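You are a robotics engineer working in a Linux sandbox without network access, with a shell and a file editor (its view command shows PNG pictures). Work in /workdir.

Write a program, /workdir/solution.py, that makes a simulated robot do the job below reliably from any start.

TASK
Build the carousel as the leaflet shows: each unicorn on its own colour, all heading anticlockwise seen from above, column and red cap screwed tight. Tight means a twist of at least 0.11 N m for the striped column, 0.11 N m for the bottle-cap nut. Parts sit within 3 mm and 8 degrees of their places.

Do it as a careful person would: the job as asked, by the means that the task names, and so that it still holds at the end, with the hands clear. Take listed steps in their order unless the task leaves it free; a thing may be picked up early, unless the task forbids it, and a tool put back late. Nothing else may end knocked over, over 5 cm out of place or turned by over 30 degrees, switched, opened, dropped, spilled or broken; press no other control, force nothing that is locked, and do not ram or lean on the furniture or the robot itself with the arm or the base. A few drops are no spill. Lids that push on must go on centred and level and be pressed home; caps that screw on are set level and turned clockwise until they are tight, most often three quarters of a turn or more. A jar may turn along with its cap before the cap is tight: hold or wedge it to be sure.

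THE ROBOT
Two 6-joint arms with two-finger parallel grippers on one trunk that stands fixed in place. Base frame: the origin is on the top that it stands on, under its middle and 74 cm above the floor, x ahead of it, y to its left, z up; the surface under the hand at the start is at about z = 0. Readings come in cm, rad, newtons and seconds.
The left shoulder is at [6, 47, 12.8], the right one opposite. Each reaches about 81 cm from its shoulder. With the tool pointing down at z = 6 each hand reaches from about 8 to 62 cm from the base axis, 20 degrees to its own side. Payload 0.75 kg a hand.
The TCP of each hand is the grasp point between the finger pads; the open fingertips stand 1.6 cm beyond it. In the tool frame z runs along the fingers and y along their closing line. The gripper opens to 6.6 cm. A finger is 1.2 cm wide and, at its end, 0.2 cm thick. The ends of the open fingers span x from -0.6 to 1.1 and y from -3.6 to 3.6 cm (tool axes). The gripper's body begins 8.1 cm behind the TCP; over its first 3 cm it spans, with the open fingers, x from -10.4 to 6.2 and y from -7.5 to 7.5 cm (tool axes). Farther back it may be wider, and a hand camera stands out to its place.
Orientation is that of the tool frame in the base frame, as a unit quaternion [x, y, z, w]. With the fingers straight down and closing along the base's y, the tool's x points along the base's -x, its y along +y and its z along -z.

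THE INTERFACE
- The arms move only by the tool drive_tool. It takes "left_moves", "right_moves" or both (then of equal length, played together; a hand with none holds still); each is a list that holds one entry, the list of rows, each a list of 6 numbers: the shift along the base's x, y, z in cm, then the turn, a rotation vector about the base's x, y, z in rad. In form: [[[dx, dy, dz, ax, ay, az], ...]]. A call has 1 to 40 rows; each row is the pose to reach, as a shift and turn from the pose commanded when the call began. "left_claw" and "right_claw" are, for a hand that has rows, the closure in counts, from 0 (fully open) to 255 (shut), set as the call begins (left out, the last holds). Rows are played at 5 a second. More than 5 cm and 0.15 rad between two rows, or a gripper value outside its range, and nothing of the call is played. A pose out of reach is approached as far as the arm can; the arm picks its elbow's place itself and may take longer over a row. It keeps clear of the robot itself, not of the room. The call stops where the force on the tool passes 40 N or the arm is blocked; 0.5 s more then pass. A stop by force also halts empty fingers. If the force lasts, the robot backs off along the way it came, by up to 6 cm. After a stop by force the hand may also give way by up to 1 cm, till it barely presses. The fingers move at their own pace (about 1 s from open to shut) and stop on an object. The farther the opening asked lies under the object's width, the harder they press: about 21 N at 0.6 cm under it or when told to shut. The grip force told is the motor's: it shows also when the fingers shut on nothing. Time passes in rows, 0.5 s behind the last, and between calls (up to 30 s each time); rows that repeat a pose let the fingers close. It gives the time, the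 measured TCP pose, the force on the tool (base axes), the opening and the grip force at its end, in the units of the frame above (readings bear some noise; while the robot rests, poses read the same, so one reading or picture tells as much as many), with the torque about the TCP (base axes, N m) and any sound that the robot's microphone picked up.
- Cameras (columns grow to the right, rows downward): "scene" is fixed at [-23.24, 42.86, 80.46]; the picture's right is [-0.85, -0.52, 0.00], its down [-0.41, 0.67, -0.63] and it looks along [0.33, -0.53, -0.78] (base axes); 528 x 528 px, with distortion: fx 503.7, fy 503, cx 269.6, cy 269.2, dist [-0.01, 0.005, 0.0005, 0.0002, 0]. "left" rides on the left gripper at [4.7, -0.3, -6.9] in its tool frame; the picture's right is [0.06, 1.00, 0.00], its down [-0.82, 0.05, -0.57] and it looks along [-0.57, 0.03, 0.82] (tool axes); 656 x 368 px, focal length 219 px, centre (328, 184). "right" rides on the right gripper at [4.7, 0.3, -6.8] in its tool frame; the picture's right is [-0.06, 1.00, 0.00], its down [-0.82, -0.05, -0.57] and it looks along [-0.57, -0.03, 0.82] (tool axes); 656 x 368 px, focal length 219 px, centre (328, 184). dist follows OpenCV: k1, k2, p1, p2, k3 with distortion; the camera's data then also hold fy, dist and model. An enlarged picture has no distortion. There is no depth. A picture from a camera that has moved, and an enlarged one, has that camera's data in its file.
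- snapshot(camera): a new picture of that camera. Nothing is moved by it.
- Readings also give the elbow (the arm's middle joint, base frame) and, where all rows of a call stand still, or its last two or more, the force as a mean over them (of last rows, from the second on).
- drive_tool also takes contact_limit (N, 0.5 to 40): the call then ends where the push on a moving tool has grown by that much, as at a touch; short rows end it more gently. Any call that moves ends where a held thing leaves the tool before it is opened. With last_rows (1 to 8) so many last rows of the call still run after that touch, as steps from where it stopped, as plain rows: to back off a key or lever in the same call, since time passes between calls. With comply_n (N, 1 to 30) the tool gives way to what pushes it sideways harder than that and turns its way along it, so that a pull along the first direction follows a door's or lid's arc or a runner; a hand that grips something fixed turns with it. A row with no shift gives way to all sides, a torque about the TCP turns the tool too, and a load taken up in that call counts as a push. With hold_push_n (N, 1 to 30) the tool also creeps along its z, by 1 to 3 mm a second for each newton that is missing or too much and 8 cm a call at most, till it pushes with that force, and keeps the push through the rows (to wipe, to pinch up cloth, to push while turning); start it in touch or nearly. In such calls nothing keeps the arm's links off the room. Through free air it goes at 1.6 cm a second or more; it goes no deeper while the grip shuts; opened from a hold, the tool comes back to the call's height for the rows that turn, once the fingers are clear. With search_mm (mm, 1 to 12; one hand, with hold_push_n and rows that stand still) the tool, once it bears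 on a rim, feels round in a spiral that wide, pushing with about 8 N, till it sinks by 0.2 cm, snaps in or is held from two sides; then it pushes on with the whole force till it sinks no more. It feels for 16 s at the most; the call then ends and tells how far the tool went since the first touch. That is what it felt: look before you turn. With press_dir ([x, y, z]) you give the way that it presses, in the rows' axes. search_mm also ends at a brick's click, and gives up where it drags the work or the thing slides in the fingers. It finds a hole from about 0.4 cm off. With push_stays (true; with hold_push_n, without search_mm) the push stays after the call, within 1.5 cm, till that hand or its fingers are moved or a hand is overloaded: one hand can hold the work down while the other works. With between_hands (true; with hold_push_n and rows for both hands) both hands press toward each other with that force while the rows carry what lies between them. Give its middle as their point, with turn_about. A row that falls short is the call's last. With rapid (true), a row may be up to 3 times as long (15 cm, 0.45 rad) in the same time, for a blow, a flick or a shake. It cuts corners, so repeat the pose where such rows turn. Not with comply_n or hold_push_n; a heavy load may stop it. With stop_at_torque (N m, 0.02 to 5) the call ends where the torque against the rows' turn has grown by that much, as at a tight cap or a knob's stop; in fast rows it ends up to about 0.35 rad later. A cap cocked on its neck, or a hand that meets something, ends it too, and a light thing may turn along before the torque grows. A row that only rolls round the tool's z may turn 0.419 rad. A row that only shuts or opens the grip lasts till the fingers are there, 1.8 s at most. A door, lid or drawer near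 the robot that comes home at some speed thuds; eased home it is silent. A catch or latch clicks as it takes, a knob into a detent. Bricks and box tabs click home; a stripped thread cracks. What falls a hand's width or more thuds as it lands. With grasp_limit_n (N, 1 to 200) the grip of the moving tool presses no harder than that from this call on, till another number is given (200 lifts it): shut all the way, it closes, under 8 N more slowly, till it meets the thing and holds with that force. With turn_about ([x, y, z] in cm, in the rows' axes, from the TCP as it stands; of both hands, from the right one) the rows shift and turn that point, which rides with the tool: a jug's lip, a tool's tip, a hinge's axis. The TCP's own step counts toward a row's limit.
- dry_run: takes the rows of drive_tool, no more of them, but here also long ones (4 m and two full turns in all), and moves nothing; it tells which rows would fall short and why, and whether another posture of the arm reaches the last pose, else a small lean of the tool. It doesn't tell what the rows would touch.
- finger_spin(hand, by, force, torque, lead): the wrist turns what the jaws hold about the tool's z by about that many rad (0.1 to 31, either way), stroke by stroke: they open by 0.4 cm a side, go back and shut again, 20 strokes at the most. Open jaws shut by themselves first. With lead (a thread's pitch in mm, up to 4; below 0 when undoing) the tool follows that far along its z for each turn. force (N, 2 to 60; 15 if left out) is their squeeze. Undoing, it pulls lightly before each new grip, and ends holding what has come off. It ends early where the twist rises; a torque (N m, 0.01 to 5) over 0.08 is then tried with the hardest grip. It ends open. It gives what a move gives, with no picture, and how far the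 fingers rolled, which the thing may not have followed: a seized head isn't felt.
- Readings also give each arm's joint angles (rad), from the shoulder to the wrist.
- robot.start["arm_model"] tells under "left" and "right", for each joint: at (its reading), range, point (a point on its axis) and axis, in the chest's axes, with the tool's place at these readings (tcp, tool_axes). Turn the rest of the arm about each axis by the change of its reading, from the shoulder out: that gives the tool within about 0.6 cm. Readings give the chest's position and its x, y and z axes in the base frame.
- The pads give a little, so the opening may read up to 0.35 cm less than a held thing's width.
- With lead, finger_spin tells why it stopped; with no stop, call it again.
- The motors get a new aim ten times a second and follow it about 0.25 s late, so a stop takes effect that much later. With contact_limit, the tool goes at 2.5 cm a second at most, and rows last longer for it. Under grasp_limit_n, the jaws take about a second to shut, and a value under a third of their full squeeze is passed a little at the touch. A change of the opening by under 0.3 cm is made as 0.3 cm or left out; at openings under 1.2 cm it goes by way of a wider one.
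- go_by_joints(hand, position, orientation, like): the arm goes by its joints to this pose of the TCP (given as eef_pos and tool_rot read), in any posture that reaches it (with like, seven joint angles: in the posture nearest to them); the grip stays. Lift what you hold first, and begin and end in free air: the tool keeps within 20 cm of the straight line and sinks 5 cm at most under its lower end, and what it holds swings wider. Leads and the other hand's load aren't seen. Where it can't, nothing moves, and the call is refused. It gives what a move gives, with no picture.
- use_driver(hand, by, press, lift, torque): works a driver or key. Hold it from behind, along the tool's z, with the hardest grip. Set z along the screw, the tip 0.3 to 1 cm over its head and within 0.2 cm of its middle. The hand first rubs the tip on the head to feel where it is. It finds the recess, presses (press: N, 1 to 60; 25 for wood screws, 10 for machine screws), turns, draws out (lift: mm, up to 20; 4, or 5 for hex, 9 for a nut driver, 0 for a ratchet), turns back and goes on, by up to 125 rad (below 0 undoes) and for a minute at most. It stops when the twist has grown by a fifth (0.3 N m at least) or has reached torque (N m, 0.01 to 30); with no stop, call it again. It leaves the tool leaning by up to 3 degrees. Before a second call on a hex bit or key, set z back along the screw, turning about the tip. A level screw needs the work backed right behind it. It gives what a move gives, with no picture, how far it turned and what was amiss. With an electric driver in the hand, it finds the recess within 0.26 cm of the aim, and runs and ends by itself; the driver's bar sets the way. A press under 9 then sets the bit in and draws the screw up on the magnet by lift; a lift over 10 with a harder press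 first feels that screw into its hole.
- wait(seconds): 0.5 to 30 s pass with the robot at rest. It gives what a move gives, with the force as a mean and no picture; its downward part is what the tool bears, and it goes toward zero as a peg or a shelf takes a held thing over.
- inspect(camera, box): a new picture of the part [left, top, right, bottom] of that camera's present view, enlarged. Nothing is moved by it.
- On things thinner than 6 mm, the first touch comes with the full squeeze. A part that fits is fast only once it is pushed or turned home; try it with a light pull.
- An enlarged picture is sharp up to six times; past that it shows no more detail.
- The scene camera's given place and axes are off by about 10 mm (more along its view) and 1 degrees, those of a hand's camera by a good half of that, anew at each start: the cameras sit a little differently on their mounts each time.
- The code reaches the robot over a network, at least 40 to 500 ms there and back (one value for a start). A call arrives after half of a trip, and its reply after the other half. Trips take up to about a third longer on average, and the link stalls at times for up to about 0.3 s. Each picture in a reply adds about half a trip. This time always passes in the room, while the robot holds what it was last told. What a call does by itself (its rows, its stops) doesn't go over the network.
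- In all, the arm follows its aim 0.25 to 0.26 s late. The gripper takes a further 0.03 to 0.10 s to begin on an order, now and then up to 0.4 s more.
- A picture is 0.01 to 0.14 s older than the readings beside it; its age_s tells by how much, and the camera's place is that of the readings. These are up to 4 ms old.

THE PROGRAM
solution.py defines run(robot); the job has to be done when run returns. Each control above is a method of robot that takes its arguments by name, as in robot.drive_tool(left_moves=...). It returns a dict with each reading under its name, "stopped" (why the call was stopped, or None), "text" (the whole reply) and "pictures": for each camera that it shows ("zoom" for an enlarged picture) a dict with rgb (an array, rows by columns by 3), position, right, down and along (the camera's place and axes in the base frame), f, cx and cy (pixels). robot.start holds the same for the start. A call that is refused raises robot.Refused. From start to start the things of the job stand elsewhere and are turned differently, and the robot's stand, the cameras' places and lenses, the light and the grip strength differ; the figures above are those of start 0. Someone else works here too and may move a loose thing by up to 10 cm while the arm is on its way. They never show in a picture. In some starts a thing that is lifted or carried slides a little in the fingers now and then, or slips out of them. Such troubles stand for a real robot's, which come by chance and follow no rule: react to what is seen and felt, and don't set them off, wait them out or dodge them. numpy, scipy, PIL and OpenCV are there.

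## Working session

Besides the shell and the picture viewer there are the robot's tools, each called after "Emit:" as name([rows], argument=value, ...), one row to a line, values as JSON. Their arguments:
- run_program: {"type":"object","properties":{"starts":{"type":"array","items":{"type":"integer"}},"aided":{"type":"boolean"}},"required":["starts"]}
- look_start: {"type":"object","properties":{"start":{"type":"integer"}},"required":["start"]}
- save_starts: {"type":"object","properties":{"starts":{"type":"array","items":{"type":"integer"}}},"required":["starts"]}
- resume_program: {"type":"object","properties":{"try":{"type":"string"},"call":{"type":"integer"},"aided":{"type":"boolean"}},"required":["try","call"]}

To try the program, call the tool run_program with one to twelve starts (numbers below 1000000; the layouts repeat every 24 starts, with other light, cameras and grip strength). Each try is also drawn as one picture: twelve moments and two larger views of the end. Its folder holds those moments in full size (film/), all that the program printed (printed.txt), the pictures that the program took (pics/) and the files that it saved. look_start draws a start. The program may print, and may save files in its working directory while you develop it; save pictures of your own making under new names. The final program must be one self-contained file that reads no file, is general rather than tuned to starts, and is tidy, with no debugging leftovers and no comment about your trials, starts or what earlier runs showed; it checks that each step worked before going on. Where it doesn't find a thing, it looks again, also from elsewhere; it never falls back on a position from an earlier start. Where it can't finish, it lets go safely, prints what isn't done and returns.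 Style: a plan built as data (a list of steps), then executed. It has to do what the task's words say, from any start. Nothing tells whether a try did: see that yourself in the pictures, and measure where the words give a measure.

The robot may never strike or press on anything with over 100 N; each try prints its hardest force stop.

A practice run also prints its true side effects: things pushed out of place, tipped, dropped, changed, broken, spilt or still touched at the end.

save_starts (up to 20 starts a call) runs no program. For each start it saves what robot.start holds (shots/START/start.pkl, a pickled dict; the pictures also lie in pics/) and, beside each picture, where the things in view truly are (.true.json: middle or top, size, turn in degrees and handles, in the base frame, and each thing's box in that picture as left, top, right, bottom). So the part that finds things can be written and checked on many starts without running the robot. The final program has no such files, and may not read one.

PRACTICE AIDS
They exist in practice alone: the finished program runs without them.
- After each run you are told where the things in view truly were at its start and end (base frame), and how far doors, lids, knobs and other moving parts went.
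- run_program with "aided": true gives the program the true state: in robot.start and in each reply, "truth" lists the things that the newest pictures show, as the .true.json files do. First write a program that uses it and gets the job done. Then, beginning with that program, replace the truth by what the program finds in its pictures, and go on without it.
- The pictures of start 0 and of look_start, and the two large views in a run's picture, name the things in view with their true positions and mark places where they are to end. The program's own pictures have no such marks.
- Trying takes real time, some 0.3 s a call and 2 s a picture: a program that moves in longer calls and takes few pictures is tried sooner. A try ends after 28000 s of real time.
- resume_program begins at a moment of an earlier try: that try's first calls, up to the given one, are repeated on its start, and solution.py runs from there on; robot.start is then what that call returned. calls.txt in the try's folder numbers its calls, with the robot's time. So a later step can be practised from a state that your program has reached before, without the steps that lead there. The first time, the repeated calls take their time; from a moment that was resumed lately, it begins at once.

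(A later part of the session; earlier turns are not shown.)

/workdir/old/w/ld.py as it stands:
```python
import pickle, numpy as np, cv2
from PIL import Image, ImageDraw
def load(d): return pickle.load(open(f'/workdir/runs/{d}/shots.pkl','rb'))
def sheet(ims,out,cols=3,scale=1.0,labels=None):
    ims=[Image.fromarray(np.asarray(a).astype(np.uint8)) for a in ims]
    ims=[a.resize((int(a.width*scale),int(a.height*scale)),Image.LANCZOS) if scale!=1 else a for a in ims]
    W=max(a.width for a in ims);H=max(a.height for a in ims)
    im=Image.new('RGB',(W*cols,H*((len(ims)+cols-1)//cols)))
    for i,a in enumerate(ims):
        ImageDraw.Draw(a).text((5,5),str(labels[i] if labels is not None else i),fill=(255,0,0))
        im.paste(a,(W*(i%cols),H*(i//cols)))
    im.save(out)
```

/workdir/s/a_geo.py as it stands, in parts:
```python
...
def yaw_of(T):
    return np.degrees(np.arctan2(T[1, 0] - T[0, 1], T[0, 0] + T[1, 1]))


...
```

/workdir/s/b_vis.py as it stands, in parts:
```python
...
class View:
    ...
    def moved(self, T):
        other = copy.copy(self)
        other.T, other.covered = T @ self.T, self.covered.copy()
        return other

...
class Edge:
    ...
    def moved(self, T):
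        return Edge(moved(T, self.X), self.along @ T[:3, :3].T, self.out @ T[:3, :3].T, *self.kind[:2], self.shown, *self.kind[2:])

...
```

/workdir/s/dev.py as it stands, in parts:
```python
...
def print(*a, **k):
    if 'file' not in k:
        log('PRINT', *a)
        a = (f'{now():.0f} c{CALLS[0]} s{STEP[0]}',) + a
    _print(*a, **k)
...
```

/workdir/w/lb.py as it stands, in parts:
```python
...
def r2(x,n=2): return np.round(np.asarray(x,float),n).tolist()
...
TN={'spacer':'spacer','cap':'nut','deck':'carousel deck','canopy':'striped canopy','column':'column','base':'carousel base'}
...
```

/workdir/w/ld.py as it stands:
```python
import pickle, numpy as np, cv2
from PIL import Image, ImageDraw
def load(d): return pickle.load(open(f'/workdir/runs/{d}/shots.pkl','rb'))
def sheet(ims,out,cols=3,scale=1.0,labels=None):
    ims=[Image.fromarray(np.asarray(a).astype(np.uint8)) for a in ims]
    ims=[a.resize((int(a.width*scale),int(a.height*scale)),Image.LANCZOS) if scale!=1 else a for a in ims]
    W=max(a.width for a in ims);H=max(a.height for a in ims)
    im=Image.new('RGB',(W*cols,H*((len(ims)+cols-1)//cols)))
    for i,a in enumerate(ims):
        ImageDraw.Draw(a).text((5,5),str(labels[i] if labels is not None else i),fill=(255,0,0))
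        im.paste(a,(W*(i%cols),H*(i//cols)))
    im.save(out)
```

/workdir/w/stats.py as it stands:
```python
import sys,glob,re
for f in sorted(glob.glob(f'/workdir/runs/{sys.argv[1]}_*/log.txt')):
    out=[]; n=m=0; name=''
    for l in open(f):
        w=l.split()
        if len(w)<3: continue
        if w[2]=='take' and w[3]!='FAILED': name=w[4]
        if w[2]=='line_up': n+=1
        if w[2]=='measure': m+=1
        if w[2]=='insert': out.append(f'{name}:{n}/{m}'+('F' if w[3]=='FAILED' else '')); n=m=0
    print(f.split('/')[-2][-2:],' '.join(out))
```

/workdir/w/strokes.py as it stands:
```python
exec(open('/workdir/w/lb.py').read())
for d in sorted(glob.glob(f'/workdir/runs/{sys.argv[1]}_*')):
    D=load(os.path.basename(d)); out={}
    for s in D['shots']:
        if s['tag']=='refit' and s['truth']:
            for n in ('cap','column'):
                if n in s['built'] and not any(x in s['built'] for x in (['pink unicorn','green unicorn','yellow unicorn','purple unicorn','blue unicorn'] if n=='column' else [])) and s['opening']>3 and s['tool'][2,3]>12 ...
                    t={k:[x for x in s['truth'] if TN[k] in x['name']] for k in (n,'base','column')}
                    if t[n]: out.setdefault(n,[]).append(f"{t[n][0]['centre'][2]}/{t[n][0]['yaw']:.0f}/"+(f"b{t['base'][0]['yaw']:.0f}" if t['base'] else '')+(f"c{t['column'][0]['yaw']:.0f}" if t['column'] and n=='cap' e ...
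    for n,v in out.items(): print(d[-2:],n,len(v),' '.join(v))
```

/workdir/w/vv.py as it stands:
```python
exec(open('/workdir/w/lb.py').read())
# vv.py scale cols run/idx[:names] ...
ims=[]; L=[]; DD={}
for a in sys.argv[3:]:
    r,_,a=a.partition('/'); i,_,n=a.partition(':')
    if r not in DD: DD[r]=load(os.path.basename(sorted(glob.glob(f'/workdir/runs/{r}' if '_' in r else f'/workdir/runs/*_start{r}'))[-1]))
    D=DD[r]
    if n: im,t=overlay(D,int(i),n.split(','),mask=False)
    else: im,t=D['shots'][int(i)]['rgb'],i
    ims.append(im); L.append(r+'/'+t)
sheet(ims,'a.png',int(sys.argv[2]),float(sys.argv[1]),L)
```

Emit:
run_program(starts=[24,26,29,31,33,34,36,38,39,40,42,45], aided=true)

```text
start 24: the program ran to its end; ended at 605 s after 290 calls; force stops 0; side effects: none; picture: runs/047_start24/film.png
truly, at the start (base frame, cm): carousel base middle [17.3, -3.3, 3.8], turned 42.0 degrees; wooden spacer middle [-1.3, 25.5, 1.2], turned 87.0 degrees; carousel deck middle [4.5, -29.4, 1.6], turned 94.0 degrees; pink carousel unicorn middle [8.5, 24.2, 4.2], turned -95.0 degrees; yellow carousel unicorn middle [2.5, 24.7, 4.2], turned -95.0 degrees; green carousel unicorn middle [14.5, 23.7, 4.2], turned -95.0 degrees; blue carousel unicorn middle [7.8, 15.2, 4.2], turned -95.0 degrees; purple carousel unicorn middle [13.7, 14.8, 4.2], turned -95.0 degrees; striped canopy middle [21.7, -31.0, 3.0], turned -88.0 degrees; striped column middle [21.8, 14.1, 6.8], turned 85.0 degrees; bottle-cap nut middle [21.6, 26.8, 1.3], turned 143.0 degrees; carousel leaflet middle [46.6, -3.6, 13.3], turned -101.0 degrees; rider board middle [12.7, 19.4, 1.1], turned -95.0 degrees; canopy board middle [12.0, -25.9, 0.3], turned -91.0 degrees
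truly, at the end (base frame, cm): carousel base middle [18.3, -3.7, 3.8], turned 35.0 degrees; carousel deck middle [18.3, -3.6, 5.4], turned 39.0 degrees; pink carousel unicorn middle [30.1, -8.3, 0.2], turned 117.0 degrees; yellow carousel unicorn middle [2.5, 24.7, 4.2], turned -94.0 degrees; green carousel unicorn middle [14.5, 23.8, 4.2], turned -94.0 degrees; blue carousel unicorn middle [7.8, 15.3, 4.2], turned -94.0 degrees; purple carousel unicorn middle [13.8, 14.8, 4.2], turned -94.0 degrees; striped canopy middle [21.7, -31.0, 3.0], turned -88.0 degrees; striped column middle [18.3, -3.7, 12.7], turned 85.0 degrees; bottle-cap nut middle [21.5, 26.9, 1.3], turned 143.0 degrees; canopy board middle [12.0, -25.9, 0.3], turned -91.0 degrees; rider board middle [12.6, 19.4, 1.1], turned -94.0 degrees; carousel leaflet middle [46.6, -3.6, 13.3], turned -101.0 degrees
518 c246 s6 Trouble: the carousel is not where it was.
534 c254 s6 Trouble: the pink unicorn does not sit in its place.
555 c265 s6 Trouble: the pink unicorn is nowhere to be seen.
576 c276 s6 Trouble: the pink unicorn is nowhere to be seen.
598 c287 s6 Trouble: the pink unicorn is nowhere to be seen.
605 c290 s7 Not done: first unicorn on its colour; second unicorn on its colour; third unicorn on its colour; fourth unicorn on its colour; fifth unicorn on its colour; canopy on the column; cap on the stud; cap screwed tight; hands clear
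605 c290 s7 wall 1947

start 26: the program ran to its end; ended at 1249 s after 621 calls; force stops 0; side effects: none; picture: runs/047_start26/film.png
truly, at the start (base frame, cm): carousel base middle [19.3, 0.0, 3.8], turned -85.0 degrees; wooden spacer middle [-1.8, 22.2, 1.1], turned -110.0 degrees; carousel deck middle [3.9, -25.3, 1.6], turned -70.0 degrees; pink carousel unicorn middle [8.5, 25.7, 4.2], turned -90.0 degrees; yellow carousel unicorn middle [2.5, 25.7, 4.2], turned -90.0 degrees; green carousel unicorn middle [14.5, 25.6, 4.2], turned -90.0 degrees; blue carousel unicorn middle [8.5, 16.7, 4.2], turned -90.0 degrees; purple carousel unicorn middle [14.5, 16.6, 4.2], turned -90.0 degrees; striped canopy middle [22.8, -35.3, 2.9], turned 1.0 degrees; striped column middle [22.6, 16.6, 6.8], turned 90.0 degrees; bottle-cap nut middle [8.3, 33.7, 0.7], turned 132.0 degrees; carousel leaflet middle [43.2, 4.4, 13.3], turned -96.0 degrees; rider board middle [13.1, 21.2, 1.1], turned -90.0 degrees; canopy board middle [12.7, -25.3, 0.3], turned -90.0 degrees
truly, at the end (base frame, cm): carousel base middle [21.7, -0.2, 3.8], turned -47.0 degrees; carousel deck middle [21.8, -0.2, 5.4], turned -5.0 degrees; pink carousel unicorn middle [21.2, -5.6, 8.3], turned -5.0 degrees; yellow carousel unicorn middle [26.6, -2.4, 8.3], turned 67.0 degrees; green carousel unicorn middle [25.5, 4.2, 8.3], turned 139.0 degrees; blue carousel unicorn middle [19.0, 4.4, 8.3], turned -149.0 degrees; purple carousel unicorn middle [16.0, -1.5, 8.3], turned -77.0 degrees; striped canopy middle [21.6, -0.2, 15.6], turned 93.0 degrees; striped column middle [21.7, -0.2, 12.7], turned 127.0 degrees; bottle-cap nut middle [21.7, -0.2, 18.7], turned -51.0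 degrees; canopy board middle [12.7, -25.3, 0.3], turned -90.0 degrees; rider board middle [13.0, 21.8, 1.1], turned -91.0 degrees; carousel leaflet middle [43.2, 4.4, 13.3], turned -96.0 degrees
817 c377 s12 Trouble: no hand can get at the cap.
852 c407 s12 Trouble: the left hand cannot reach that far.
1168 c582 s13 Trouble: the canopy is nowhere to be seen.
1186 c591 s13 Trouble: the canopy is nowhere to be seen.
1206 c600 s13 Trouble: the canopy is nowhere to be seen.
1224 c609 s13 Trouble: the canopy is nowhere to be seen.
1243 c618 s13 Trouble: the canopy is nowhere to be seen.
1249 c621 s14 Not done: cap screwed tight; hands clear
1249 c621 s14 wall 6034

start 29: the program ran to its end; ended at 842 s after 373 calls; force stops 0; side effects: none; picture: runs/047_start29/film.png
truly, at the start (base frame, cm): carousel base middle [20.3, -2.3, 3.8], turned -42.0 degrees; wooden spacer middle [17.1, 22.8, 1.3], turned -81.0 degrees; carousel deck middle [4.9, -23.8, 1.6], turned 95.0 degrees; pink carousel unicorn middle [7.9, 24.0, 4.2], turned -90.0 degrees; yellow carousel unicorn middle [1.9, 24.0, 4.2], turned -90.0 degrees; green carousel unicorn middle [13.9, 24.0, 4.2], turned -90.0 degrees; blue carousel unicorn middle [7.9, 15.0, 4.2], turned -90.0 degrees; purple carousel unicorn middle [13.9, 15.0, 4.2], turned -90.0 degrees; striped canopy middle [22.2, -27.0, 3.0], turned 89.0 degrees; striped column middle [22.0, 15.0, 6.8], turned 90.0 degrees; bottle-cap nut middle [19.3, 27.7, 1.3], turned 122.0 degrees; carousel leaflet middle [45.5, -6.5, 13.3], turned -96.0 degrees; rider board middle [12.5, 19.5, 1.1], turned -90.0 degrees; canopy board middle [13.4, -26.9, 0.3], turned -91.0 degrees
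truly, at the end (base frame, cm): carousel base middle [20.4, -2.5, 3.8], turned -42.0 degrees; carousel deck middle [20.5, -2.5, 5.4], turned 23.0 degrees; pink carousel unicorn middle [22.7, -7.9, 8.3], turned 23.0 degrees; yellow carousel unicorn middle [26.2, -2.0, 8.3], turned 95.0 degrees; green carousel unicorn middle [21.7, 3.2, 8.3], turned 167.0 degrees; blue carousel unicorn middle [15.4, 0.2, 8.3], turned -122.0 degrees; purple carousel unicorn middle [16.3, -6.0, 8.3], turned -49.0 degrees; striped canopy middle [22.2, -27.0, 3.0], turned 89.0 degrees; striped column middle [20.4, -2.5, 12.7], turned 96.0 degrees; bottle-cap nut middle [19.3, 28.1, 1.3], turned 121.0 degrees; canopy board middle [13.4, -26.9, 0.3], turned -91.0 degrees; rider board middle [12.5, 19.9, 1.1], turned -90.0 degrees; carousel leaflet middle [45.5, -6.5, 13.3], turned -96.0 degrees
770 c333 s10 Trouble: the blue unicorn does not sit in its place.
788 c343 s10 Trouble: the blue unicorn is nowhere to be seen.
804 c352 s10 Trouble: the blue unicorn is nowhere to be seen.
819 c361 s10 Trouble: the blue unicorn is nowhere to be seen.
835 c370 s10 Trouble: the blue unicorn is nowhere to be seen.
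842 c373 s11 Not done: fifth unicorn on its colour; canopy on the column; cap on the stud; cap screwed tight; hands clear
842 c373 s11 wall 2573

start 31: the program ran to its end; ended at 1488 s after 615 calls; force stops 0; side effects: none; picture: runs/047_start31/film.png
truly, at the start (base frame, cm): carousel base middle [17.4, 0.5, 3.8], turned -73.0 degrees; wooden spacer middle [-0.6, 30.2, 1.2], turned -173.0 degrees; carousel deck middle [2.6, -29.7, 1.5], turned 34.0 degrees; pink carousel unicorn middle [9.4, 28.1, 4.2], turned -88.0 degrees; yellow carousel unicorn middle [3.4, 27.9, 4.2], turned -88.0 degrees; green carousel unicorn middle [15.4, 28.4, 4.2], turned -88.0 degrees; blue carousel unicorn middle [9.7, 19.1, 4.2], turned -88.0 degrees; purple carousel unicorn middle [15.7, 19.4, 4.2], turned -88.0 degrees; striped canopy middle [22.3, -20.5, 3.0], turned 90.0 degrees; striped column middle [23.8, 19.7, 6.8], turned 92.0 degrees; bottle-cap nut middle [22.1, 38.7, 0.7], turned 76.0 degrees; carousel leaflet middle [45.3, 3.4, 13.3], turned -78.0 degrees; canopy board middle [13.5, -20.5, 0.3], turned -90.0 degrees; rider board middle [14.1, 23.8, 1.1], turned -88.0 degrees
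truly, at the end (base frame, cm): carousel base middle [20.3, 0.3, 3.8], turned -67.0 degrees; carousel deck middle [20.3, 0.3, 5.4], turned 19.0 degrees; pink carousel unicorn middle [22.1, -5.3, 8.3], turned 19.0 degrees; yellow carousel unicorn middle [25.6, 0.3, 8.3], turned 91.0 degrees; green carousel unicorn middle [21.9, 5.3, 8.3], turned 163.0 degrees; blue carousel unicorn middle [15.3, 3.4, 8.3], turned -125.0 degrees; purple carousel unicorn middle [15.7, -3.5, 8.3], turned -53.0 degrees; striped canopy middle [20.3, 0.3, 15.6], turned 162.0 degrees; striped column middle [20.3, 0.3, 12.7], turned 99.0 degrees; bottle-cap nut middle [20.3, 0.3, 18.7], turned 0.0 degrees; rider board middle [13.9, 24.6, 1.1], turned -88.0 degrees; canopy board middle [13.5, -20.5, 0.3], turned -90.0 degrees; carousel leaflet middle [45.3, 3.4, 13.3], turned -78.0 degrees
170 c70 s1 Trouble: the column is nowhere to be seen.
1070 c429 s12 Trouble: the fingers missed the cap.
1109 c453 s12 Trouble: the left hand does not get to its place.
1396 c576 s13 Trouble: the canopy is nowhere to be seen.
1417 c585 s13 Trouble: the canopy is nowhere to be seen.
1438 c594 s13 Trouble: the canopy is nowhere to be seen.
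1459 c603 s13 Trouble: the canopy is nowhere to be seen.
1480 c612 s13 Trouble: the canopy is nowhere to be seen.
1487 c615 s14 Not done: cap screwed tight; hands clear
1487 c615 s14 wall 6432

start 33: the program ran to its end; ended at 1177 s after 527 calls; force stops 0; side effects: none; picture: runs/047_start33/film.png
truly, at the start (base frame, cm): carousel base middle [19.6, -3.3, 3.8], turned 141.0 degrees; wooden spacer middle [0.8, 18.1, 1.3], turned 0.0 degrees; carousel deck middle [1.9, -27.8, 1.6], turned -17.0 degrees; pink carousel unicorn middle [9.5, 23.5, 4.2], turned -91.0 degrees; yellow carousel unicorn middle [3.5, 23.6, 4.2], turned -91.0 degrees; green carousel unicorn middle [15.5, 23.4, 4.2], turned -91.0 degrees; blue carousel unicorn middle [9.3, 14.5, 4.2], turned -91.0 degrees; purple carousel unicorn middle [15.3, 14.4, 4.2], turned -91.0 degrees; striped canopy middle [21.5, -29.4, 3.0], turned 83.0 degrees; striped column middle [23.4, 14.2, 6.8], turned 89.0 degrees; bottle-cap nut middle [16.4, 29.4, 0.7], turned 91.0 degrees; carousel leaflet middle [46.5, 2.8, 13.3], turned -103.0 degrees; rider board middle [14.0, 18.9, 1.1], turned -91.0 degrees; canopy board middle [12.7, -28.4, 0.3], turned -97.0 degrees
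truly, at the end (base frame, cm): carousel base middle [22.3, -2.2, 3.8], turned -158.0 degrees; carousel deck middle [22.4, -2.1, 5.4], turned 1.0 degrees; pink carousel unicorn middle [22.6, -7.9, 8.3], turned 1.0 degrees; yellow carousel unicorn middle [27.9, -3.8, 8.3], turned 73.0 degrees; purple carousel unicorn middle [17.2, -3.8, 8.3], turned -71.0 degrees; striped canopy middle [22.3, -2.2, 15.6], turned -176.0 degrees; striped column middle [22.3, -2.2, 12.7], turned 148.0 degrees; bottle-cap nut middle [22.3, -2.2, 18.7], turned 86.0 degrees; canopy board middle [12.8, -28.4, 0.3], turned -97.0 degrees; rider board middle [13.8, 19.4, 1.1], turned -91.0 degrees; carousel leaflet middle [46.5, 2.8, 13.3], turned -103.0 degrees
1096 c488 s13 Trouble: the canopy is nowhere to be seen.
1115 c497 s13 Trouble: the canopy is nowhere to be seen.
1133 c506 s13 Trouble: the canopy is nowhere to be seen.
1152 c515 s13 Trouble: the canopy is nowhere to be seen.
1171 c524 s13 Trouble: the canopy is nowhere to be seen.
1177 c527 s14 Not done: cap screwed tight; hands clear
1177 c527 s14 wall 5205

start 34: the program ran to its end; ended at 1325 s after 583 calls; force stops 0; side effects: none; picture: runs/047_start34/film.png
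truly, at the start (base frame, cm): carousel base middle [21.3, -2.6, 3.8], turned -180.0 degrees; wooden spacer middle [20.7, 15.2, 1.1], turned -144.0 degrees; carousel deck middle [2.7, -30.0, 1.5], turned -84.0 degrees; pink carousel unicorn middle [7.9, 29.0, 4.2], turned -90.0 degrees; yellow carousel unicorn middle [1.9, 29.0, 4.2], turned -90.0 degrees; green carousel unicorn middle [13.9, 29.0, 4.2], turned -90.0 degrees; blue carousel unicorn middle [7.9, 20.0, 4.2], turned -90.0 degrees; purple carousel unicorn middle [13.9, 20.0, 4.2], turned -90.0 degrees; striped canopy middle [22.3, -20.5, 3.0], turned 90.0 degrees; striped column middle [22.0, 20.0, 6.8], turned 90.0 degrees; bottle-cap nut middle [19.6, 37.0, 0.7], turned 4.0 degrees; carousel leaflet middle [43.6, 12.8, 13.3], turned -89.0 degrees; canopy board middle [13.5, -20.5, 0.3], turned -90.0 degrees; rider board middle [12.5, 24.5, 1.1], turned -90.0 degrees
truly, at the end (base frame, cm): carousel base middle [23.1, -3.3, 3.8], turned 19.0 degrees; carousel deck middle [23.1, -3.3, 5.4], turned 10.0 degrees; pink carousel unicorn middle [24.0, -9.1, 8.3], turned 10.0 degrees; yellow carousel unicorn middle [28.3, -4.1, 8.3], turned 82.0 degrees; green carousel unicorn middle [25.4, 1.5, 8.3], turned 154.0 degrees; blue carousel unicorn middle [19.2, 0.4, 8.3], turned -134.0 degrees; purple carousel unicorn middle [18.3, -5.8, 8.3], turned -62.0 degrees; striped canopy middle [23.1, -3.3, 15.6], turned -56.0 degrees; striped column middle [23.1, -3.3, 12.7], turned -70.0 degrees; bottle-cap nut middle [23.1, -3.3, 18.7], turned -139.0 degrees; rider board middle [12.6, 24.8, 1.1], turned -90.0 degrees; canopy board middle [13.5, -20.5, 0.3], turned -90.0 degrees; carousel leaflet middle [43.6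, 12.8, 13.3], turned -89.0 degrees
862 c362 s11 Trouble: the canopy is not where it was.
1235 c544 s13 Trouble: the canopy is nowhere to be seen.
1256 c553 s13 Trouble: the canopy is nowhere to be seen.
1276 c562 s13 Trouble: the canopy is nowhere to be seen.
1297 c571 s13 Trouble: the canopy is nowhere to be seen.
1317 c580 s13 Trouble: the canopy is nowhere to be seen.
1324 c583 s14 Not done: cap screwed tight; hands clear
1324 c583 s14 wall 6120

start 36: the program ran to its end; ended at 1263 s after 545 calls; force stops 0; side effects: none; picture: runs/047_start36/film.png
truly, at the start (base frame, cm): carousel base middle [20.0, -0.4, 3.8], turned -85.0 degrees; wooden spacer middle [2.5, 18.7, 1.3], turned -38.0 degrees; carousel deck middle [6.0, -28.9, 1.6], turned -3.0 degrees; pink carousel unicorn middle [9.7, 25.8, 4.2], turned -86.0 degrees; yellow carousel unicorn middle [3.7, 25.4, 4.2], turned -86.0 degrees; green carousel unicorn middle [15.7, 26.2, 4.2], turned -86.0 degrees; blue carousel unicorn middle [10.3, 16.8, 4.2], turned -86.0 degrees; purple carousel unicorn middle [16.3, 17.2, 4.2], turned -86.0 degrees; striped canopy middle [22.3, -21.5, 3.0], turned 89.0 degrees; striped column middle [24.4, 17.7, 6.8], turned 94.0 degrees; bottle-cap nut middle [19.9, 27.6, 1.3], turned 0.0 degrees; carousel leaflet middle [42.6, -3.1, 13.3], turned -90.0 degrees; canopy board middle [13.5, -21.4, 0.3], turned -91.0 degrees; rider board middle [14.6, 21.6, 1.1], turned -86.0 degrees
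truly, at the end (base frame, cm): carousel base middle [22.5, -0.4, 3.8], turned -116.0 degrees; carousel deck middle [22.5, -0.3, 5.4], turned -5.0 degrees; pink carousel unicorn middle [22.0, -5.9, 8.3], turned -5.0 degrees; yellow carousel unicorn middle [27.6, -2.6, 8.3], turned 67.0 degrees; blue carousel unicorn middle [19.5, 4.7, 8.3], turned -149.0 degrees; purple carousel unicorn middle [17.2, -1.5, 8.3], turned -77.0 degrees; striped canopy middle [22.5, -0.4, 15.6], turned 95.0 degrees; striped column middle [22.5, -0.4, 12.7], turned 49.0 degrees; bottle-cap nut middle [22.5, -0.4, 18.7], turned -71.0 degrees; rider board middle [14.6, 21.8, 1.1], turned -86.0 degrees; canopy board middle [13.5, -21.4, 0.3], turned -91.0 degrees; carousel leaflet middle [42.6, -3.1, 13.3], turned -90.0 degrees
1167 c502 s13 Trouble: the canopy is nowhere to be seen.
1186 c511 s13 Trouble: the canopy is nowhere to be seen.
1209 c521 s13 Trouble: the canopy is nowhere to be seen.
1231 c531 s13 Trouble: the canopy is nowhere to be seen.
1254 c541 s13 Trouble: the canopy is nowhere to be seen.
1263 c545 s14 Not done: cap screwed tight; hands clear
1263 c545 s14 wall 5685

start 38: the program ran to its end; ended at 1486 s after 583 calls; force stops 0; side effects: none; picture: runs/047_start38/film.png
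truly, at the start (base frame, cm): carousel base middle [19.8, -4.8, 3.8], turned 116.0 degrees; wooden spacer middle [21.6, 9.9, 1.0], turned 61.0 degrees; carousel deck middle [2.0, -29.0, 1.6], turned 25.0 degrees; pink carousel unicorn middle [7.9, 24.0, 4.2], turned -90.0 degrees; yellow carousel unicorn middle [1.9, 24.0, 4.2], turned -90.0 degrees; green carousel unicorn middle [13.9, 24.0, 4.2], turned -90.0 degrees; blue carousel unicorn middle [7.9, 15.0, 4.2], turned -90.0 degrees; purple carousel unicorn middle [13.9, 15.0, 4.2], turned -90.0 degrees; striped canopy middle [26.4, -33.3, 2.8], turned 174.0 degrees; striped column middle [22.0, 15.0, 6.8], turned 90.0 degrees; bottle-cap nut middle [13.8, 33.2, 0.7], turned -87.0 degrees; carousel leaflet middle [42.8, 0.8, 13.3], turned -89.0 degrees; rider board middle [12.5, 19.5, 1.1], turned -90.0 degrees; canopy board middle [13.5, -25.5, 0.3], turned -90.0 degrees
truly, at the end (base frame, cm): carousel base middle [18.7, -5.3, 3.8], turned -128.0 degrees; carousel deck middle [18.7, -5.2, 5.4], turned 57.0 degrees; pink carousel unicorn middle [23.1, -8.2, 8.3], turned 57.0 degrees; blue carousel unicorn middle [13.0, -5.5, 8.3], turned -87.0 degrees; purple carousel unicorn middle [17.2, -10.4, 8.3], turned -15.0 degrees; striped canopy middle [18.7, -5.3, 15.6], turned 151.0 degrees; striped column middle [18.7, -5.3, 12.7], turned -124.0 degrees; bottle-cap nut middle [18.7, -5.3, 18.7], turned -102.0 degrees; canopy board middle [13.5, -25.5, 0.3], turned -90.0 degrees; rider board middle [12.5, 19.9, 1.1], turned -90.0 degrees; carousel leaflet middle [42.8, 0.8, 13.3], turned -89.0 degrees
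1391 c544 s13 Trouble: the canopy is nowhere to be seen.
1413 c553 s13 Trouble: the canopy is nowhere to be seen.
1435 c562 s13 Trouble: the canopy is nowhere to be seen.
1456 c571 s13 Trouble: the canopy is nowhere to be seen.
1478 c580 s13 Trouble: the canopy is nowhere to be seen.
1486 c583 s14 Not done: cap screwed tight; hands clear
1486 c583 s14 wall 6609

start 39: the program ran to its end; ended at 1253 s after 574 calls; force stops 0; side effects: none; picture: runs/047_start39/film.png
truly, at the start (base frame, cm): carousel base middle [16.0, 4.0, 3.8], turned 81.0 degrees; wooden spacer middle [0.6, 18.6, 1.3], turned -73.0 degrees; carousel deck middle [4.3, -27.8, 1.6], turned 158.0 degrees; pink carousel unicorn middle [5.7, 30.4, 4.2], turned -90.0 degrees; yellow carousel unicorn middle [-0.3, 30.5, 4.2], turned -90.0 degrees; green carousel unicorn middle [11.7, 30.4, 4.2], turned -90.0 degrees; blue carousel unicorn middle [5.6, 21.4, 4.2], turned -90.0 degrees; purple carousel unicorn middle [11.6, 21.4, 4.2], turned -90.0 degrees; striped canopy middle [22.5, -18.6, 3.0], turned -84.0 degrees; striped column middle [19.7, 21.3, 6.8], turned 90.0 degrees; bottle-cap nut middle [21.0, 39.0, 0.7], turned 10.0 degrees; coin chute middle [33.0, -64.5, 4.6], turned 180.0 degrees; green coin tube middle [20.8, -75.2, 3.5], turned 90.0 degrees; rider board middle [10.3, 25.9, 1.1], turned -90.0 degrees; canopy board middle [14.1, -22.9, 0.3], turned -90.0 degrees; carousel leaflet middle [45.6, 12.3, 13.3], turned -101.0 degrees
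truly, at the end (base frame, cm): carousel base middle [15.1, 3.8, 3.8], turned 49.0 degrees; carousel deck middle [15.2, 3.9, 5.4], turned 72.0 degrees; pink carousel unicorn middle [20.3, 2.2, 8.3], turned 72.0 degrees; yellow carousel unicorn middle [18.6, 8.6, 8.3], turned 144.0 degrees; green carousel unicorn middle [11.7, 8.5, 8.3], turned -144.0 degrees; purple carousel unicorn middle [15.2, -1.5, 8.3], turned 0.0 degrees; striped canopy middle [15.1, 3.9, 15.6], turned -136.0 degrees; striped column middle [15.1, 3.8, 12.7], turned 58.0 degrees; bottle-cap nut middle [15.1, 3.8, 18.7], turned -155.0 degrees; canopy board middle [14.1, -22.9, 0.3], turned -90.0 degrees; rider board middle [10.1, 26.3, 1.1], turned -90.0 degrees; carousel leaflet middle [45.6, 12.3, 13.3], turned -101.0 degrees
1083 c479 s13 Trouble: the canopy is nowhere to be seen.
1102 c488 s13 Trouble: the canopy is nowhere to be seen.
1164 c524 s13 Trouble: the canopy is nowhere to be seen.
1228 c562 s13 Trouble: the canopy is nowhere to be seen.
1247 c571 s13 Trouble: the canopy is nowhere to be seen.
1253 c574 s14 Not done: cap screwed tight; hands clear
1253 c574 s14 wall 5967

start 40: the program ran to its end; ended at 1158 s after 485 calls; force stops 0; side effects: none; picture: runs/047_start40/film.png
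truly, at the start (base frame, cm): carousel base middle [16.2, -2.3, 3.8], turned 173.0 degrees; wooden spacer middle [-1.7, 16.7, 1.3], turned 173.0 degrees; carousel deck middle [3.0, -26.3, 1.6], turned 96.0 degrees; pink carousel unicorn middle [7.7, 25.4, 4.2], turned -96.0 degrees; yellow carousel unicorn middle [1.8, 26.0, 4.2], turned -96.0 degrees; green carousel unicorn middle [13.7, 24.8, 4.2], turned -96.0 degrees; blue carousel unicorn middle [6.8, 16.5, 4.2], turned -96.0 degrees; purple carousel unicorn middle [12.8, 15.9, 4.2], turned -96.0 degrees; striped canopy middle [21.7, -26.1, 3.0], turned -165.0 degrees; striped column middle [20.9, 15.1, 6.8], turned 84.0 degrees; bottle-cap nut middle [18.5, 26.6, 1.3], turned 70.0 degrees; carousel leaflet middle [44.7, -14.7, 13.3], turned -89.0 degrees; rider board middle [11.9, 20.5, 1.1], turned -96.0 degrees; canopy board middle [12.8, -23.1, 0.3], turned -89.0 degrees
truly, at the end (base frame, cm): carousel base middle [16.5, -2.2, 3.8], turned 178.0 degrees; carousel deck middle [16.6, -2.2, 5.4], turned 25.0 degrees; pink carousel unicorn middle [19.0, -7.5, 8.3], turned 25.0 degrees; yellow carousel unicorn middle [21.8, -1.5, 8.3], turned 97.0 degrees; green carousel unicorn middle [17.5, 3.0, 8.3], turned 169.0 degrees; blue carousel unicorn middle [11.8, 0.3, 8.3], turned -119.0 degrees; purple carousel unicorn middle [12.3, -6.2, 8.3], turned -47.0 degrees; striped canopy middle [16.5, -2.3, 15.6], turned -86.0 degrees; striped column middle [16.5, -2.2, 12.7], turned 72.0 degrees; bottle-cap nut middle [16.5, -2.2, 18.7], turned 0.0 degrees; canopy board middle [12.8, -23.1, 0.3], turned -89.0 degrees; rider board middle [11.8, 20.6, 1.1], turned -95.0 degrees; carousel leaflet middle [44.7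, -14.7, 13.3], turned -89.0 degrees
1158 c485 s15 The carousel is built.
1158 c485 s15 wall 5455

start 42: the program ran to its end; ended at 1285 s after 566 calls; force stops 0; side effects: none; picture: runs/047_start42/film.png
truly, at the start (base frame, cm): carousel base middle [17.9, -0.4, 3.8], turned 178.0 degrees; wooden spacer middle [3.2, 12.2, 1.3], turned -170.0 degrees; carousel deck middle [3.0, -19.5, 1.6], turned -167.0 degrees; pink carousel unicorn middle [6.8, 23.3, 4.2], turned -91.0 degrees; yellow carousel unicorn middle [0.9, 23.5, 4.2], turned -91.0 degrees; green carousel unicorn middle [12.8, 23.2, 4.2], turned -91.0 degrees; blue carousel unicorn middle [6.6, 14.3, 4.2], turned -91.0 degrees; purple carousel unicorn middle [12.6, 14.2, 4.2], turned -91.0 degrees; striped canopy middle [21.1, -25.0, 3.0], turned 91.0 degrees; striped column middle [20.7, 14.0, 6.8], turned 89.0 degrees; bottle-cap nut middle [14.2, 32.5, 0.7], turned 153.0 degrees; carousel leaflet middle [46.8, 2.5, 13.3], turned -75.0 degrees; rider board middle [11.3, 18.7, 1.1], turned -91.0 degrees; canopy board middle [12.3, -25.2, 0.3], turned -89.0 degrees
truly, at the end (base frame, cm): carousel base middle [16.5, -2.4, 3.8], turned 106.0 degrees; carousel deck middle [16.5, -2.4, 5.4], turned 79.0 degrees; pink carousel unicorn middle [22.3, -3.3, 8.3], turned 80.0 degrees; green carousel unicorn middle [12.9, 1.4, 8.3], turned -137.0 degrees; blue carousel unicorn middle [11.3, -4.9, 8.3], turned -65.0 degrees; purple carousel unicorn middle [17.2, -7.8, 8.3], turned 7.0 degrees; striped canopy middle [16.6, -2.4, 15.6], turned 21.0 degrees; striped column middle [16.5, -2.4, 12.7], turned 1.0 degrees; bottle-cap nut middle [16.5, -2.4, 18.7], turned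 61.0 degrees; canopy board middle [12.3, -25.2, 0.3], turned -89.0 degrees; rider board middle [11.3, 18.8, 1.1], turned -91.0 degrees; carousel leaflet middle [46.8, 2.5, 13.3], turned -75.0 degrees
1119 c476 s13 Trouble: the canopy is nowhere to be seen.
1220 c536 s13 Trouble: the canopy is nowhere to be seen.
1240 c545 s13 Trouble: the canopy is nowhere to be seen.
1259 c554 s13 Trouble: the canopy is nowhere to be seen.
1279 c563 s13 Trouble: the canopy is nowhere to be seen.
1285 c566 s14 Not done: cap screwed tight; hands clear
1285 c566 s14 wall 6029

start 45: the program ran to its end; ended at 1139 s after 496 calls; force stops 0; side effects: none; picture: runs/047_start45/film.png
truly, at the start (base frame, cm): carousel base middle [16.5, -3.1, 3.8], turned -113.0 degrees; wooden spacer middle [2.5, 20.0, 1.3], turned 81.0 degrees; carousel deck middle [2.4, -27.2, 1.6], turned -158.0 degrees; pink carousel unicorn middle [9.8, 27.9, 4.2], turned -99.0 degrees; yellow carousel unicorn middle [3.8, 28.9, 4.2], turned -99.0 degrees; green carousel unicorn middle [15.7, 27.0, 4.2], turned -99.0 degrees; blue carousel unicorn middle [8.4, 19.0, 4.2], turned -99.0 degrees; purple carousel unicorn middle [14.3, 18.1, 4.2], turned -99.0 degrees; striped canopy middle [23.5, -34.3, 2.8], turned -98.0 degrees; striped column middle [22.3, 16.9, 6.8], turned 81.0 degrees; bottle-cap nut middle [22.1, 28.0, 1.3], turned 106.0 degrees; carousel leaflet middle [43.3, -10.8, 13.3], turned -90.0 degrees; rider board middle [13.6, 22.8, 1.1], turned -99.0 degrees; canopy board middle [12.1, -25.6, 0.3], turned -96.0 degrees
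truly, at the end (base frame, cm): carousel base middle [18.4, -2.3, 3.8], turned 84.0 degrees; carousel deck middle [18.4, -2.4, 5.4], turned -118.0 degrees; pink carousel unicorn middle [13.7, 0.2, 8.3], turned -118.0 degrees; yellow carousel unicorn middle [14.5, -6.1, 8.3], turned -46.0 degrees; green carousel unicorn middle [20.7, -7.2, 8.3], turned 26.0 degrees; blue carousel unicorn middle [24.2, -1.3, 8.3], turned 98.0 degrees; purple carousel unicorn middle [19.5, 3.4, 8.3], turned 170.0 degrees; striped canopy middle [18.4, -2.3, 15.6], turned 110.0 degrees; striped column middle [18.4, -2.3, 12.7], turned -88.0 degrees; bottle-cap nut middle [18.4, -2.3, 18.7], turned -59.0 degrees; rider board middle [13.6, 23.7, 1.1], turned -100.0 degrees; canopy board middle [12.1, -25.6, 0.3], turned -96.0 degrees; carousel leaflet middle [43.3, -10.8, 13.3], turned -90.0 degrees
1139 c496 s15 The carousel is built.
1139 c496 s15 wall 4976
```

```bash
cd /workdir/w; python3 stats.py 047; python3 strokes.py 047; awk '/first unicorn/,0' ../runs/047_start24/log.txt | head -75 | cut -c1-190
```

```text
24 spacer:1/1 deck:1/1 column:1/2 pink:1/2
26 spacer:1/1 deck:1/1 column:1/1 green:1/1 purple:1/1 yellow:1/1 blue:1/1 pink:1/1 canopy:1/1 cap:1/1
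29 spacer:1/1 deck:1/1 column:1/2 green:1/1 yellow:1/1 pink:1/1 purple:1/1 blue:1/2
31 spacer:1/2 deck:1/2 column:1/2 yellow:1/1 blue:1/1 green:1/1 pink:1/2 purple:1/2 canopy:1/2 cap:1/1
33 spacer:1/1 deck:1/1 column:1/2 yellow:1/1 green:1/2 blue:1/1 pink:1/1 purple:1/2 canopy:1/1 cap:1/2
34 spacer:1/1 deck:1/1 column:2/3 purple:1/2 blue:1/2 green:1/2 yellow:1/2 pink:1/2 canopy:1/1 cap:1/2
36 spacer:1/1 deck:1/1 column:1/1 yellow:1/1 blue:1/2 green:1/1 pink:1/1 purple:1/1 canopy:1/2 cap:1/1
38 spacer:1/1 deck:1/1 column:1/2 pink:1/1 yellow:1/1 green:1/2 purple:1/1 blue:1/1 canopy:1/2 cap:1/2
39 spacer:1/2 deck:1/2 column:1/1 blue:1/1 green:1/1 pink:1/1 purple:1/1 yellow:1/1 canopy:1/1 cap:1/2
40 spacer:1/1 deck:1/1 column:1/1 purple:1/2 yellow:1/1 pink:1/2 green:1/2 blue:1/2 canopy:1/1 cap:1/2
42 spacer:1/1 deck:1/1 column:1/1 pink:1/1 green:1/1 purple:1/1 yellow:1/1 blue:1/1 canopy:1/2 cap:1/2
45 spacer:1/2 deck:1/1 column:2/3 pink:1/1 purple:1/2 yellow:1/2 green:1/1 blue:1/1 canopy:1/1 cap:1/1
24 column 6 13.2/-64/b42 13.1/-23/b41 13.0/21/b39 12.8/67/b37 12.7/113/b35 12.7/90/b35
26 column 6 13.2/-67/b-85 13.1/-26/b-85 12.9/15/b-85 12.8/55/b-86 12.7/96/b-86 12.7/95/b-86
26 cap 10 19.1/-19/b-87c88 19.1/-19/b-87c88 19.1/23/b124c-61 19.0/63/b-114c60 19.0/108/b115c-71 18.9/145/b-45c130 18.8/-175/b-168c7 18.7/-130/b172c-14 18.7/-144/b166c-19 18.7/-37/b-40c135
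29 column 6 13.2/-54/b-42 13.1/-14/b-42 13.0/26/b-42 12.8/67/b-42 12.7/111/b-42 12.7/101/b-42
31 column 6 13.2/-69/b-73 13.1/-24/b-74 12.9/20/b-76 12.8/66/b-76 12.7/111/b-79 12.7/98/b-79
31 cap 9 19.1/1/b-79c93 19.1/1/b-79c93 19.1/47/b134c-54 19.0/86/b-42c130 19.0/126/b153c-35 18.9/166/b14c-174 18.8/-154/b-122c50 18.8/-116/b121c-68 18.7/8/b-64c104
33 column 6 13.2/-56/b141 13.1/-17/b139 13.0/24/b139 12.8/67/b139 12.7/108/b137 12.7/93/b139
33 cap 8 19.1/163/b139c90 19.1/163/b139c90 19.0/-161/b41c-8 19.0/-123/b-74c-123 18.9/-85/b131c82 18.9/-44/b-2c-51 18.8/-4/b-74c-123 18.7/91/b-154c153
34 column 6 13.2/-63/b-178 13.1/-20/b-179 12.9/22/b-180 12.8/63/b180 12.7/103/b179 12.7/98/b179
34 cap 8 19.1/98/b179c96 19.1/98/b179c96 19.1/143/b23c-60 19.0/-177/b-110c167 18.9/-136/b-158c120 18.8/-96/b151c68 18.7/-46/b73c-15 18.7/-127/b27c-60
36 column 6 13.2/-58/b-85 13.1/-16/b-85 13.0/28/b-87 12.8/69/b-87 12.7/109/b-88 12.7/85/b-88
36 cap 10 19.1/25/b-88c80 19.1/25/b-88c80 19.1/74/b143c-48 19.0/111/b-41c128 19.0/151/b169c-22 18.9/-167/b2c171 18.9/-128/b156c-35 18.8/-87/b22c-169 18.7/-47/b-114c55 18.7/-63/b-115c54
38 column 11 13.2/-65/b-29 13.2/-23/b98 13.1/17/b-119 13.1/57/b87 13.0/96/b-109 13.0/138/b40 13.0/-180/b-158 12.9/-138/b67 12.8/-98/b19 12.7/-60/b-64 12.7/-60/b-64
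38 cap 7 19.1/124/b-64c-60 19.1/124/b-64c-60 19.0/168/b-124c-121 18.9/-155/b-125c-121 18.8/-113/b-125c-121 18.7/60/b-126c-122 18.7/-101/b-128c-124
39 column 6 13.2/-58/b81 13.1/-20/b81 12.9/21/b81 12.8/66/b81 12.7/111/b81 12.7/98/b81
39 cap 13 19.1/-22/b81c94 19.1/-22/b81c94 19.1/20/b-31c-18 19.0/58/b-76c-62 18.9/99/b-155c-142 18.8/139/b160c173 18.7/-131/b48c62 18.7/-139/b46c57 18.7/-139/b46c57 18.7/-146/b50c61 18.7/-149/b49c57 18.7/-149/b49c57 18.7/-151/b50c63
40 column 6 13.2/-69/b173 13.1/-27/b172 13.0/15/b172 12.8/56/b172 12.7/95/b172 12.7/76/b172
40 cap 8 19.1/101/b172c72 19.1/101/b172c72 19.1/142/b41c-59 19.0/-178/b-125c134 18.9/-137/b129c28 18.9/-97/b-22c-122 18.8/-56/b-141c118 18.7/14/b-178c77
42 column 6 13.2/-55/b178 13.1/-16/b178 13.0/24/b178 12.8/66/b177 12.7/107/b177 12.7/79/b177
42 cap 12 19.1/168/b177c75 19.1/168/b177c75 19.1/-155/b36c-66 19.0/-115/b171c69 19.0/-74/b-35c-137 18.9/-40/b138c36 18.9/-1/b10c-92 18.8/39/b-111c147 18.7/128/b152c47 18.7/125/b152c47 18.7/125/b152c47 18.7/125/b152c52
45 column 6 13.2/-86/b-113 13.1/-44/b-113 12.9/2/b-113 12.8/47/b-114 12.7/94/b-115 12.7/84/b-113
45 cap 8 19.1/120/b-113c79 19.1/120/b-113c79 19.1/164/b97c-72 19.0/-158/b17c-151 18.9/-119/b-97c95 18.8/-77/b164c-4 18.7/-37/b89c-79 18.7/-51/b86c-85
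450 c216 == first unicorn on its colour
450 c217 choose 2.9 left pink unicorn
456 c220 refit pink unicorn 3x[#53 sh 0.71 sup 86 d [0.08, 0.22, 0.75] [0.3, -0.7, 0.3]]
460 c222 settle n1 [0.0, -0.08, 0.11] [-0.3, -0.0, -0.2]
460 c223 refit pink unicorn 1x[#54 sh 0.77 sup 129 d [-0.05, -0.03, 0.05] [0.1, 0.2, -0.2]]
462 c224 settle n1 [-0.01, -0.02, -0.01] [-0.3, -0.0, -0.1]
463 c225 take left pink unicorn grip [-1.48, 0.0, 4.49] [0.45, 0.0, -0.89] F [0.1, 6.4, 0.0] M [-0.27, 0.06, -0.02] open 0.17
479 c229 settle n1 [0.03, 0.15, 0.01] [0.2, -0.1, 0.0]
484 c230 watch [24.0, -13.0, 14.9] [-0.1, 0.7, -0.71]
484 c231 register False 5x[#55 sh 0.43 sup 75 d [0.19, -0.88, 0.1] [0.0, -0.1, -2.3]]
484 c232 register True 1x[#56 sh 0.86 sup 289 d [-0.04, -0.02, -0.05] [0.1, -0.3, -0.1]]
484 c232 measure 12x[#56 sh 0.54 sup 58 d [-0.38, -0.0, 0.12] [-0.0, 2.7, -0.3]] off [0.14, 0.4, 2.01] [-2.3, 0.9, 0.2]
487 c233 settle n1 [0.01, -0.0, 0.07] [-0.2, 0.1, -0.1]
487 c234 register True 1x[#57 sh 0.84 sup 154 d [-0.15, -0.31, 0.19] [-0.1, -0.1, -2.5]]
487 c235 register True 1x[#58 sh 0.85 sup 283 d [0.11, 0.29, -0.24] [0.1, -0.3, 2.4]]
487 c235 measure 1x[#57,58 sh 0.67 sup 129 d [0.36, 0.02, -0.08] [0.1, -2.1, -0.0]] off [0.02, 0.03, 1.91] [1.8, -0.8, 2.2]
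491 c237 settle n2 [-0.01, -0.04, -0.02] [-0.0, 0.0, -0.3]
491 c237 line_up 
496 c238 press_to True to -0.29 at 0.35 F [-2.8, 4.1, -2.7] M [-0.22, -0.13, 0.12] open 0.17
496 c238 insert [-0.02, -0.02, 0.35] [-0.2, 0.1, -0.0] F [-2.8, 4.1, -2.7] M [-0.22, -0.13, 0.12] open 0.17
505 c241 turn_deck deck [17.65, -3.79, 4.47] yaw -67.3 tilt [-0.1, 0.1] F [-0.1, 3.0, -0.1] M [0.21, -0.03, -0.06] open 0.17
506 c242 STOPPED left ['put_on', 'release', 'let_go', 'set_opening', 'command'] None F [2.9, -6.8, 3.2] M [0.29, -0.05, -0.11] open 1.98 ['heard: thud']
518 c245 watch [21.7, -18.1, 14.8] [-0.15, 0.85, -0.5]
518 c246 register False 5x[#59 sh 0.21 sup 58 d [-0.02, 0.18, -0.23] [0.3, -0.3, -0.1]]
518 c246 check_seat FAILED the carousel is not where it was 
518 c246 PRINT Trouble: the carousel is not where it was.
518 c246 == recover
529 c252 search deck 1 [0.82, 0.31] [17.72, -3.7, 4.3] yaw -49.1 tilt [0.1, -0.0] 
534 c253 watch [23.1, -17.1, 14.2] [-0.13, 0.85, -0.51]
534 c254 register True 1x[#61 sh 0.71 sup 203 d [-0.08, 0.08, -0.06] [0.2, -0.5, -0.1]]
534 c254 check_seat FAILED the pink unicorn does not sit in its place 4x[#61 sh 0.01 sup 3 d [-0.0, 0.0, -0.05] [0.1, -0.0, 0.1]]
534 c254 PRINT Trouble: the pink unicorn does not sit in its place.
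534 c254 == recover
544 c259 search deck 1 [0.83, 0.36] [17.74, -3.7, 4.32] yaw -49.1 tilt [0.0, -0.0] 
546 c261 search pink unicorn 1 [0.1, 0.52] [28.05, -11.23, 0.46] yaw -177.5 tilt [-0.1, -0.0] 
550 c263 search pink unicorn 2 [0.08, 0.31] [28.18, -11.24, 0.52] yaw -161.4 tilt [0.2, 0.2] 
555 c265 search pink unicorn 3 [0.06, 0.26] [25.6, -8.67, 0.4] yaw 174.3 tilt [-0.0, -0.1] 
555 c265 search pink unicorn 3 [0.06, 0.26] [25.6, -8.67, 0.4] yaw 174.3 tilt [-0.0, -0.1] 
555 c265 PRINT Trouble: the pink unicorn is nowhere to be seen.
555 c265 == recover
565 c270 search deck 1 [0.83, 0.36] [17.73, -3.69, 4.32] yaw -49.1 tilt [-0.0, 0.0] 
567 c272 search pink unicorn 1 [0.1, 0.57] [28.01, -11.25, 0.43] yaw -177.5 tilt [-0.1, -0.1] 
571 c274 search pink unicorn 2 [0.08, 0.33] [28.08, -11.17, 0.31] yaw 179.4 tilt [-0.1, 0.0] 
576 c276 search pink unicorn 3 [0.06, 0.25] [25.62, -8.63, 0.3] yaw 174.1 tilt [0.0, -0.0] 
576 c276 search pink unicorn 3 [0.06, 0.25] [25.62, -8.63, 0.3] yaw 174.1 tilt [0.0, -0.0] 
576 c276 PRINT Trouble: the pink unicorn is nowhere to be seen.
576 c276 == recover
586 c281 search deck 1 [0.83, 0.36] [17.7, -3.69, 4.31] yaw -49.0 tilt [-0.0, -0.0] 
588 c283 search pink unicorn 1 [0.09, 0.58] [27.99, -11.19, 0.45] yaw 179.5 tilt [-0.0, 0.0] 
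592 c285 search pink unicorn 2 [0.09, 0.34] [28.18, -11.19, 0.53] yaw -162.8 tilt [0.0, 0.1] 
598 c287 search pink unicorn 3 [0.06, 0.24] [28.17, -11.18, 0.57] yaw -163.4 tilt [-0.0, -0.0] 
598 c287 search pink unicorn 3 [0.06, 0.24] [28.17, -11.18, 0.57] yaw -163.4 tilt [-0.0, -0.0] 
598 c287 PRINT Trouble: the pink unicorn is nowhere to be seen.
605 c290 PRINT Not done: first unicorn on its colour; second unicorn on its colour; third unicorn on its colour; fourth unicorn on its colour; fifth unicorn on its colour; canopy on the colu
605 c290 PRINT wall 1947
```

```bash
cd /workdir/w; cat > tr.py <<'E'
exec(open('/workdir/w/lb.py').read())
# tr.py run i0 i1 names
D=load(sys.argv[1])
for i in range(int(sys.argv[2]),int(sys.argv[3])+1):
    s=D['shots'][i]; out=f"{i} {s['tag']} {s['side'][0]} t{s['time']:.0f}"
    for n in sys.argv[4:]:
        t=[x for x in s['truth'] or [] if (TN.get(n) or n+' carousel') in x['name']]
        T=[v for k,v in s['parts'].items() if k.startswith(n)][0]
        if t: out+=f" | {n} {t[0]['centre']} y{t[0]['yaw']} t{t[0]['tilt']} est {r2(moved(T,[0,0,t[0]['size'][2]/2]),1)} y{yaw_of(T):.0f}"
    print(out)
E
python3 tr.py 047_start24 51 61 deck pink; python3 vv.py 1 2 047_start24/55:deck,pink 047_start24/56:deck,pink 047_start24/57:deck,pink 047_start24/58:deck,pink 047_start24/59 047_start24/60; grep -h press_to ../runs/047_*/log.txt | awk '$6<-0.25 && $6>-0.35 {print $8}' | sort -n | tr '\n' ' '
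```

```text
51 views_of r t447 | deck [18.3, -3.6, 5.4] y68.0 t0 est [17.7, -4.0, 5.4] y-16 | pink [8.4, 24.3, 4.2] y-94.0 t2 est [7.9, 24.3, 3.8] y-95
52 check_seat r t450 | deck [18.3, -3.6, 5.4] y68.0 t0 est [17.8, -3.7, 5.3] y-20 | pink [8.4, 24.3, 4.2] y-94.0 t2 est [7.9, 24.3, 3.8] y-95
53 refit l t456 | deck [18.3, -3.6, 5.4] y68.0 t0 est [17.7, -3.7, 5.3] y-20 | pink [8.4, 24.3, 4.2] y-94.0 t2 est [7.9, 24.3, 3.8] y-95
54 refit l t460 | deck [18.3, -3.6, 5.4] y68.0 t0 est [17.7, -3.7, 5.3] y-20 | pink [8.4, 24.3, 4.2] y-94.0 t2 est [8.0, 24.5, 4.2] y-95
55 measure l t484 | deck [18.3, -3.6, 5.4] y68.0 t0 est [17.7, -3.7, 5.3] y-20 | pink [23.6, -5.3, 10.4] y71.0 t0 est [23.0, -5.5, 10.5] y70
56 measure r t484 | deck [18.3, -3.6, 5.4] y68.0 t0 est [17.7, -3.7, 5.3] y-20 | pink [23.6, -5.3, 10.4] y71.0 t0 est [23.0, -5.5, 10.5] y70
57 measure l t487 | deck [18.3, -3.6, 5.4] y68.0 t0 est [17.7, -3.7, 5.3] y-20 | pink [23.4, -5.8, 10.2] y70.0 t3 est [23.0, -5.6, 10.1] y70
58 measure r t487 | deck [18.3, -3.6, 5.4] y68.0 t0 est [17.7, -3.8, 5.5] y-22 | pink [23.4, -5.8, 10.2] y70.0 t3 est [23.0, -5.6, 10.1] y70
59 check_seat r t518 | deck [18.3, -3.6, 5.4] y39.0 t0 est [17.7, -3.8, 5.5] y-67 | pink [30.1, -8.3, 0.2] y117.0 t90 est [19.8, -9.0, 8.4] y23
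60 views_of r t529 | deck [18.3, -3.6, 5.4] y39.0 t0 est [17.7, -3.8, 5.5] y-67 | pink [30.1, -8.3, 0.2] y117.0 t90 est [19.8, -9.0, 8.4] y23
61 check_seat r t534 | deck [18.3, -3.6, 5.4] y39.0 t0 est [17.7, -3.7, 5.3] y-49 | pink [30.1, -8.3, 0.2] y117.0 t90 est [21.4, -7.9, 8.2] y41
-0.16 -0.10 -0.05 -0.03 -0.02 0.01 0.01 0.02 0.04 0.05 0.06 0.06 0.08 0.09 0.09 0.10 0.10 0.11 0.11 0.11 0.11 0.11 0.11 0.11 0.12 0.12 0.13 0.13 0.13 0.14 0.15 0.15 0.15 0.16 0.16 0.17 0.17 0.18 0.19 0.19 0.22 0.23 0.24 0.26 0.28 0.28 0.31 0.33 0.33 0.33 0.34 0.35 0.35 0.36 0.39 0.44 
```

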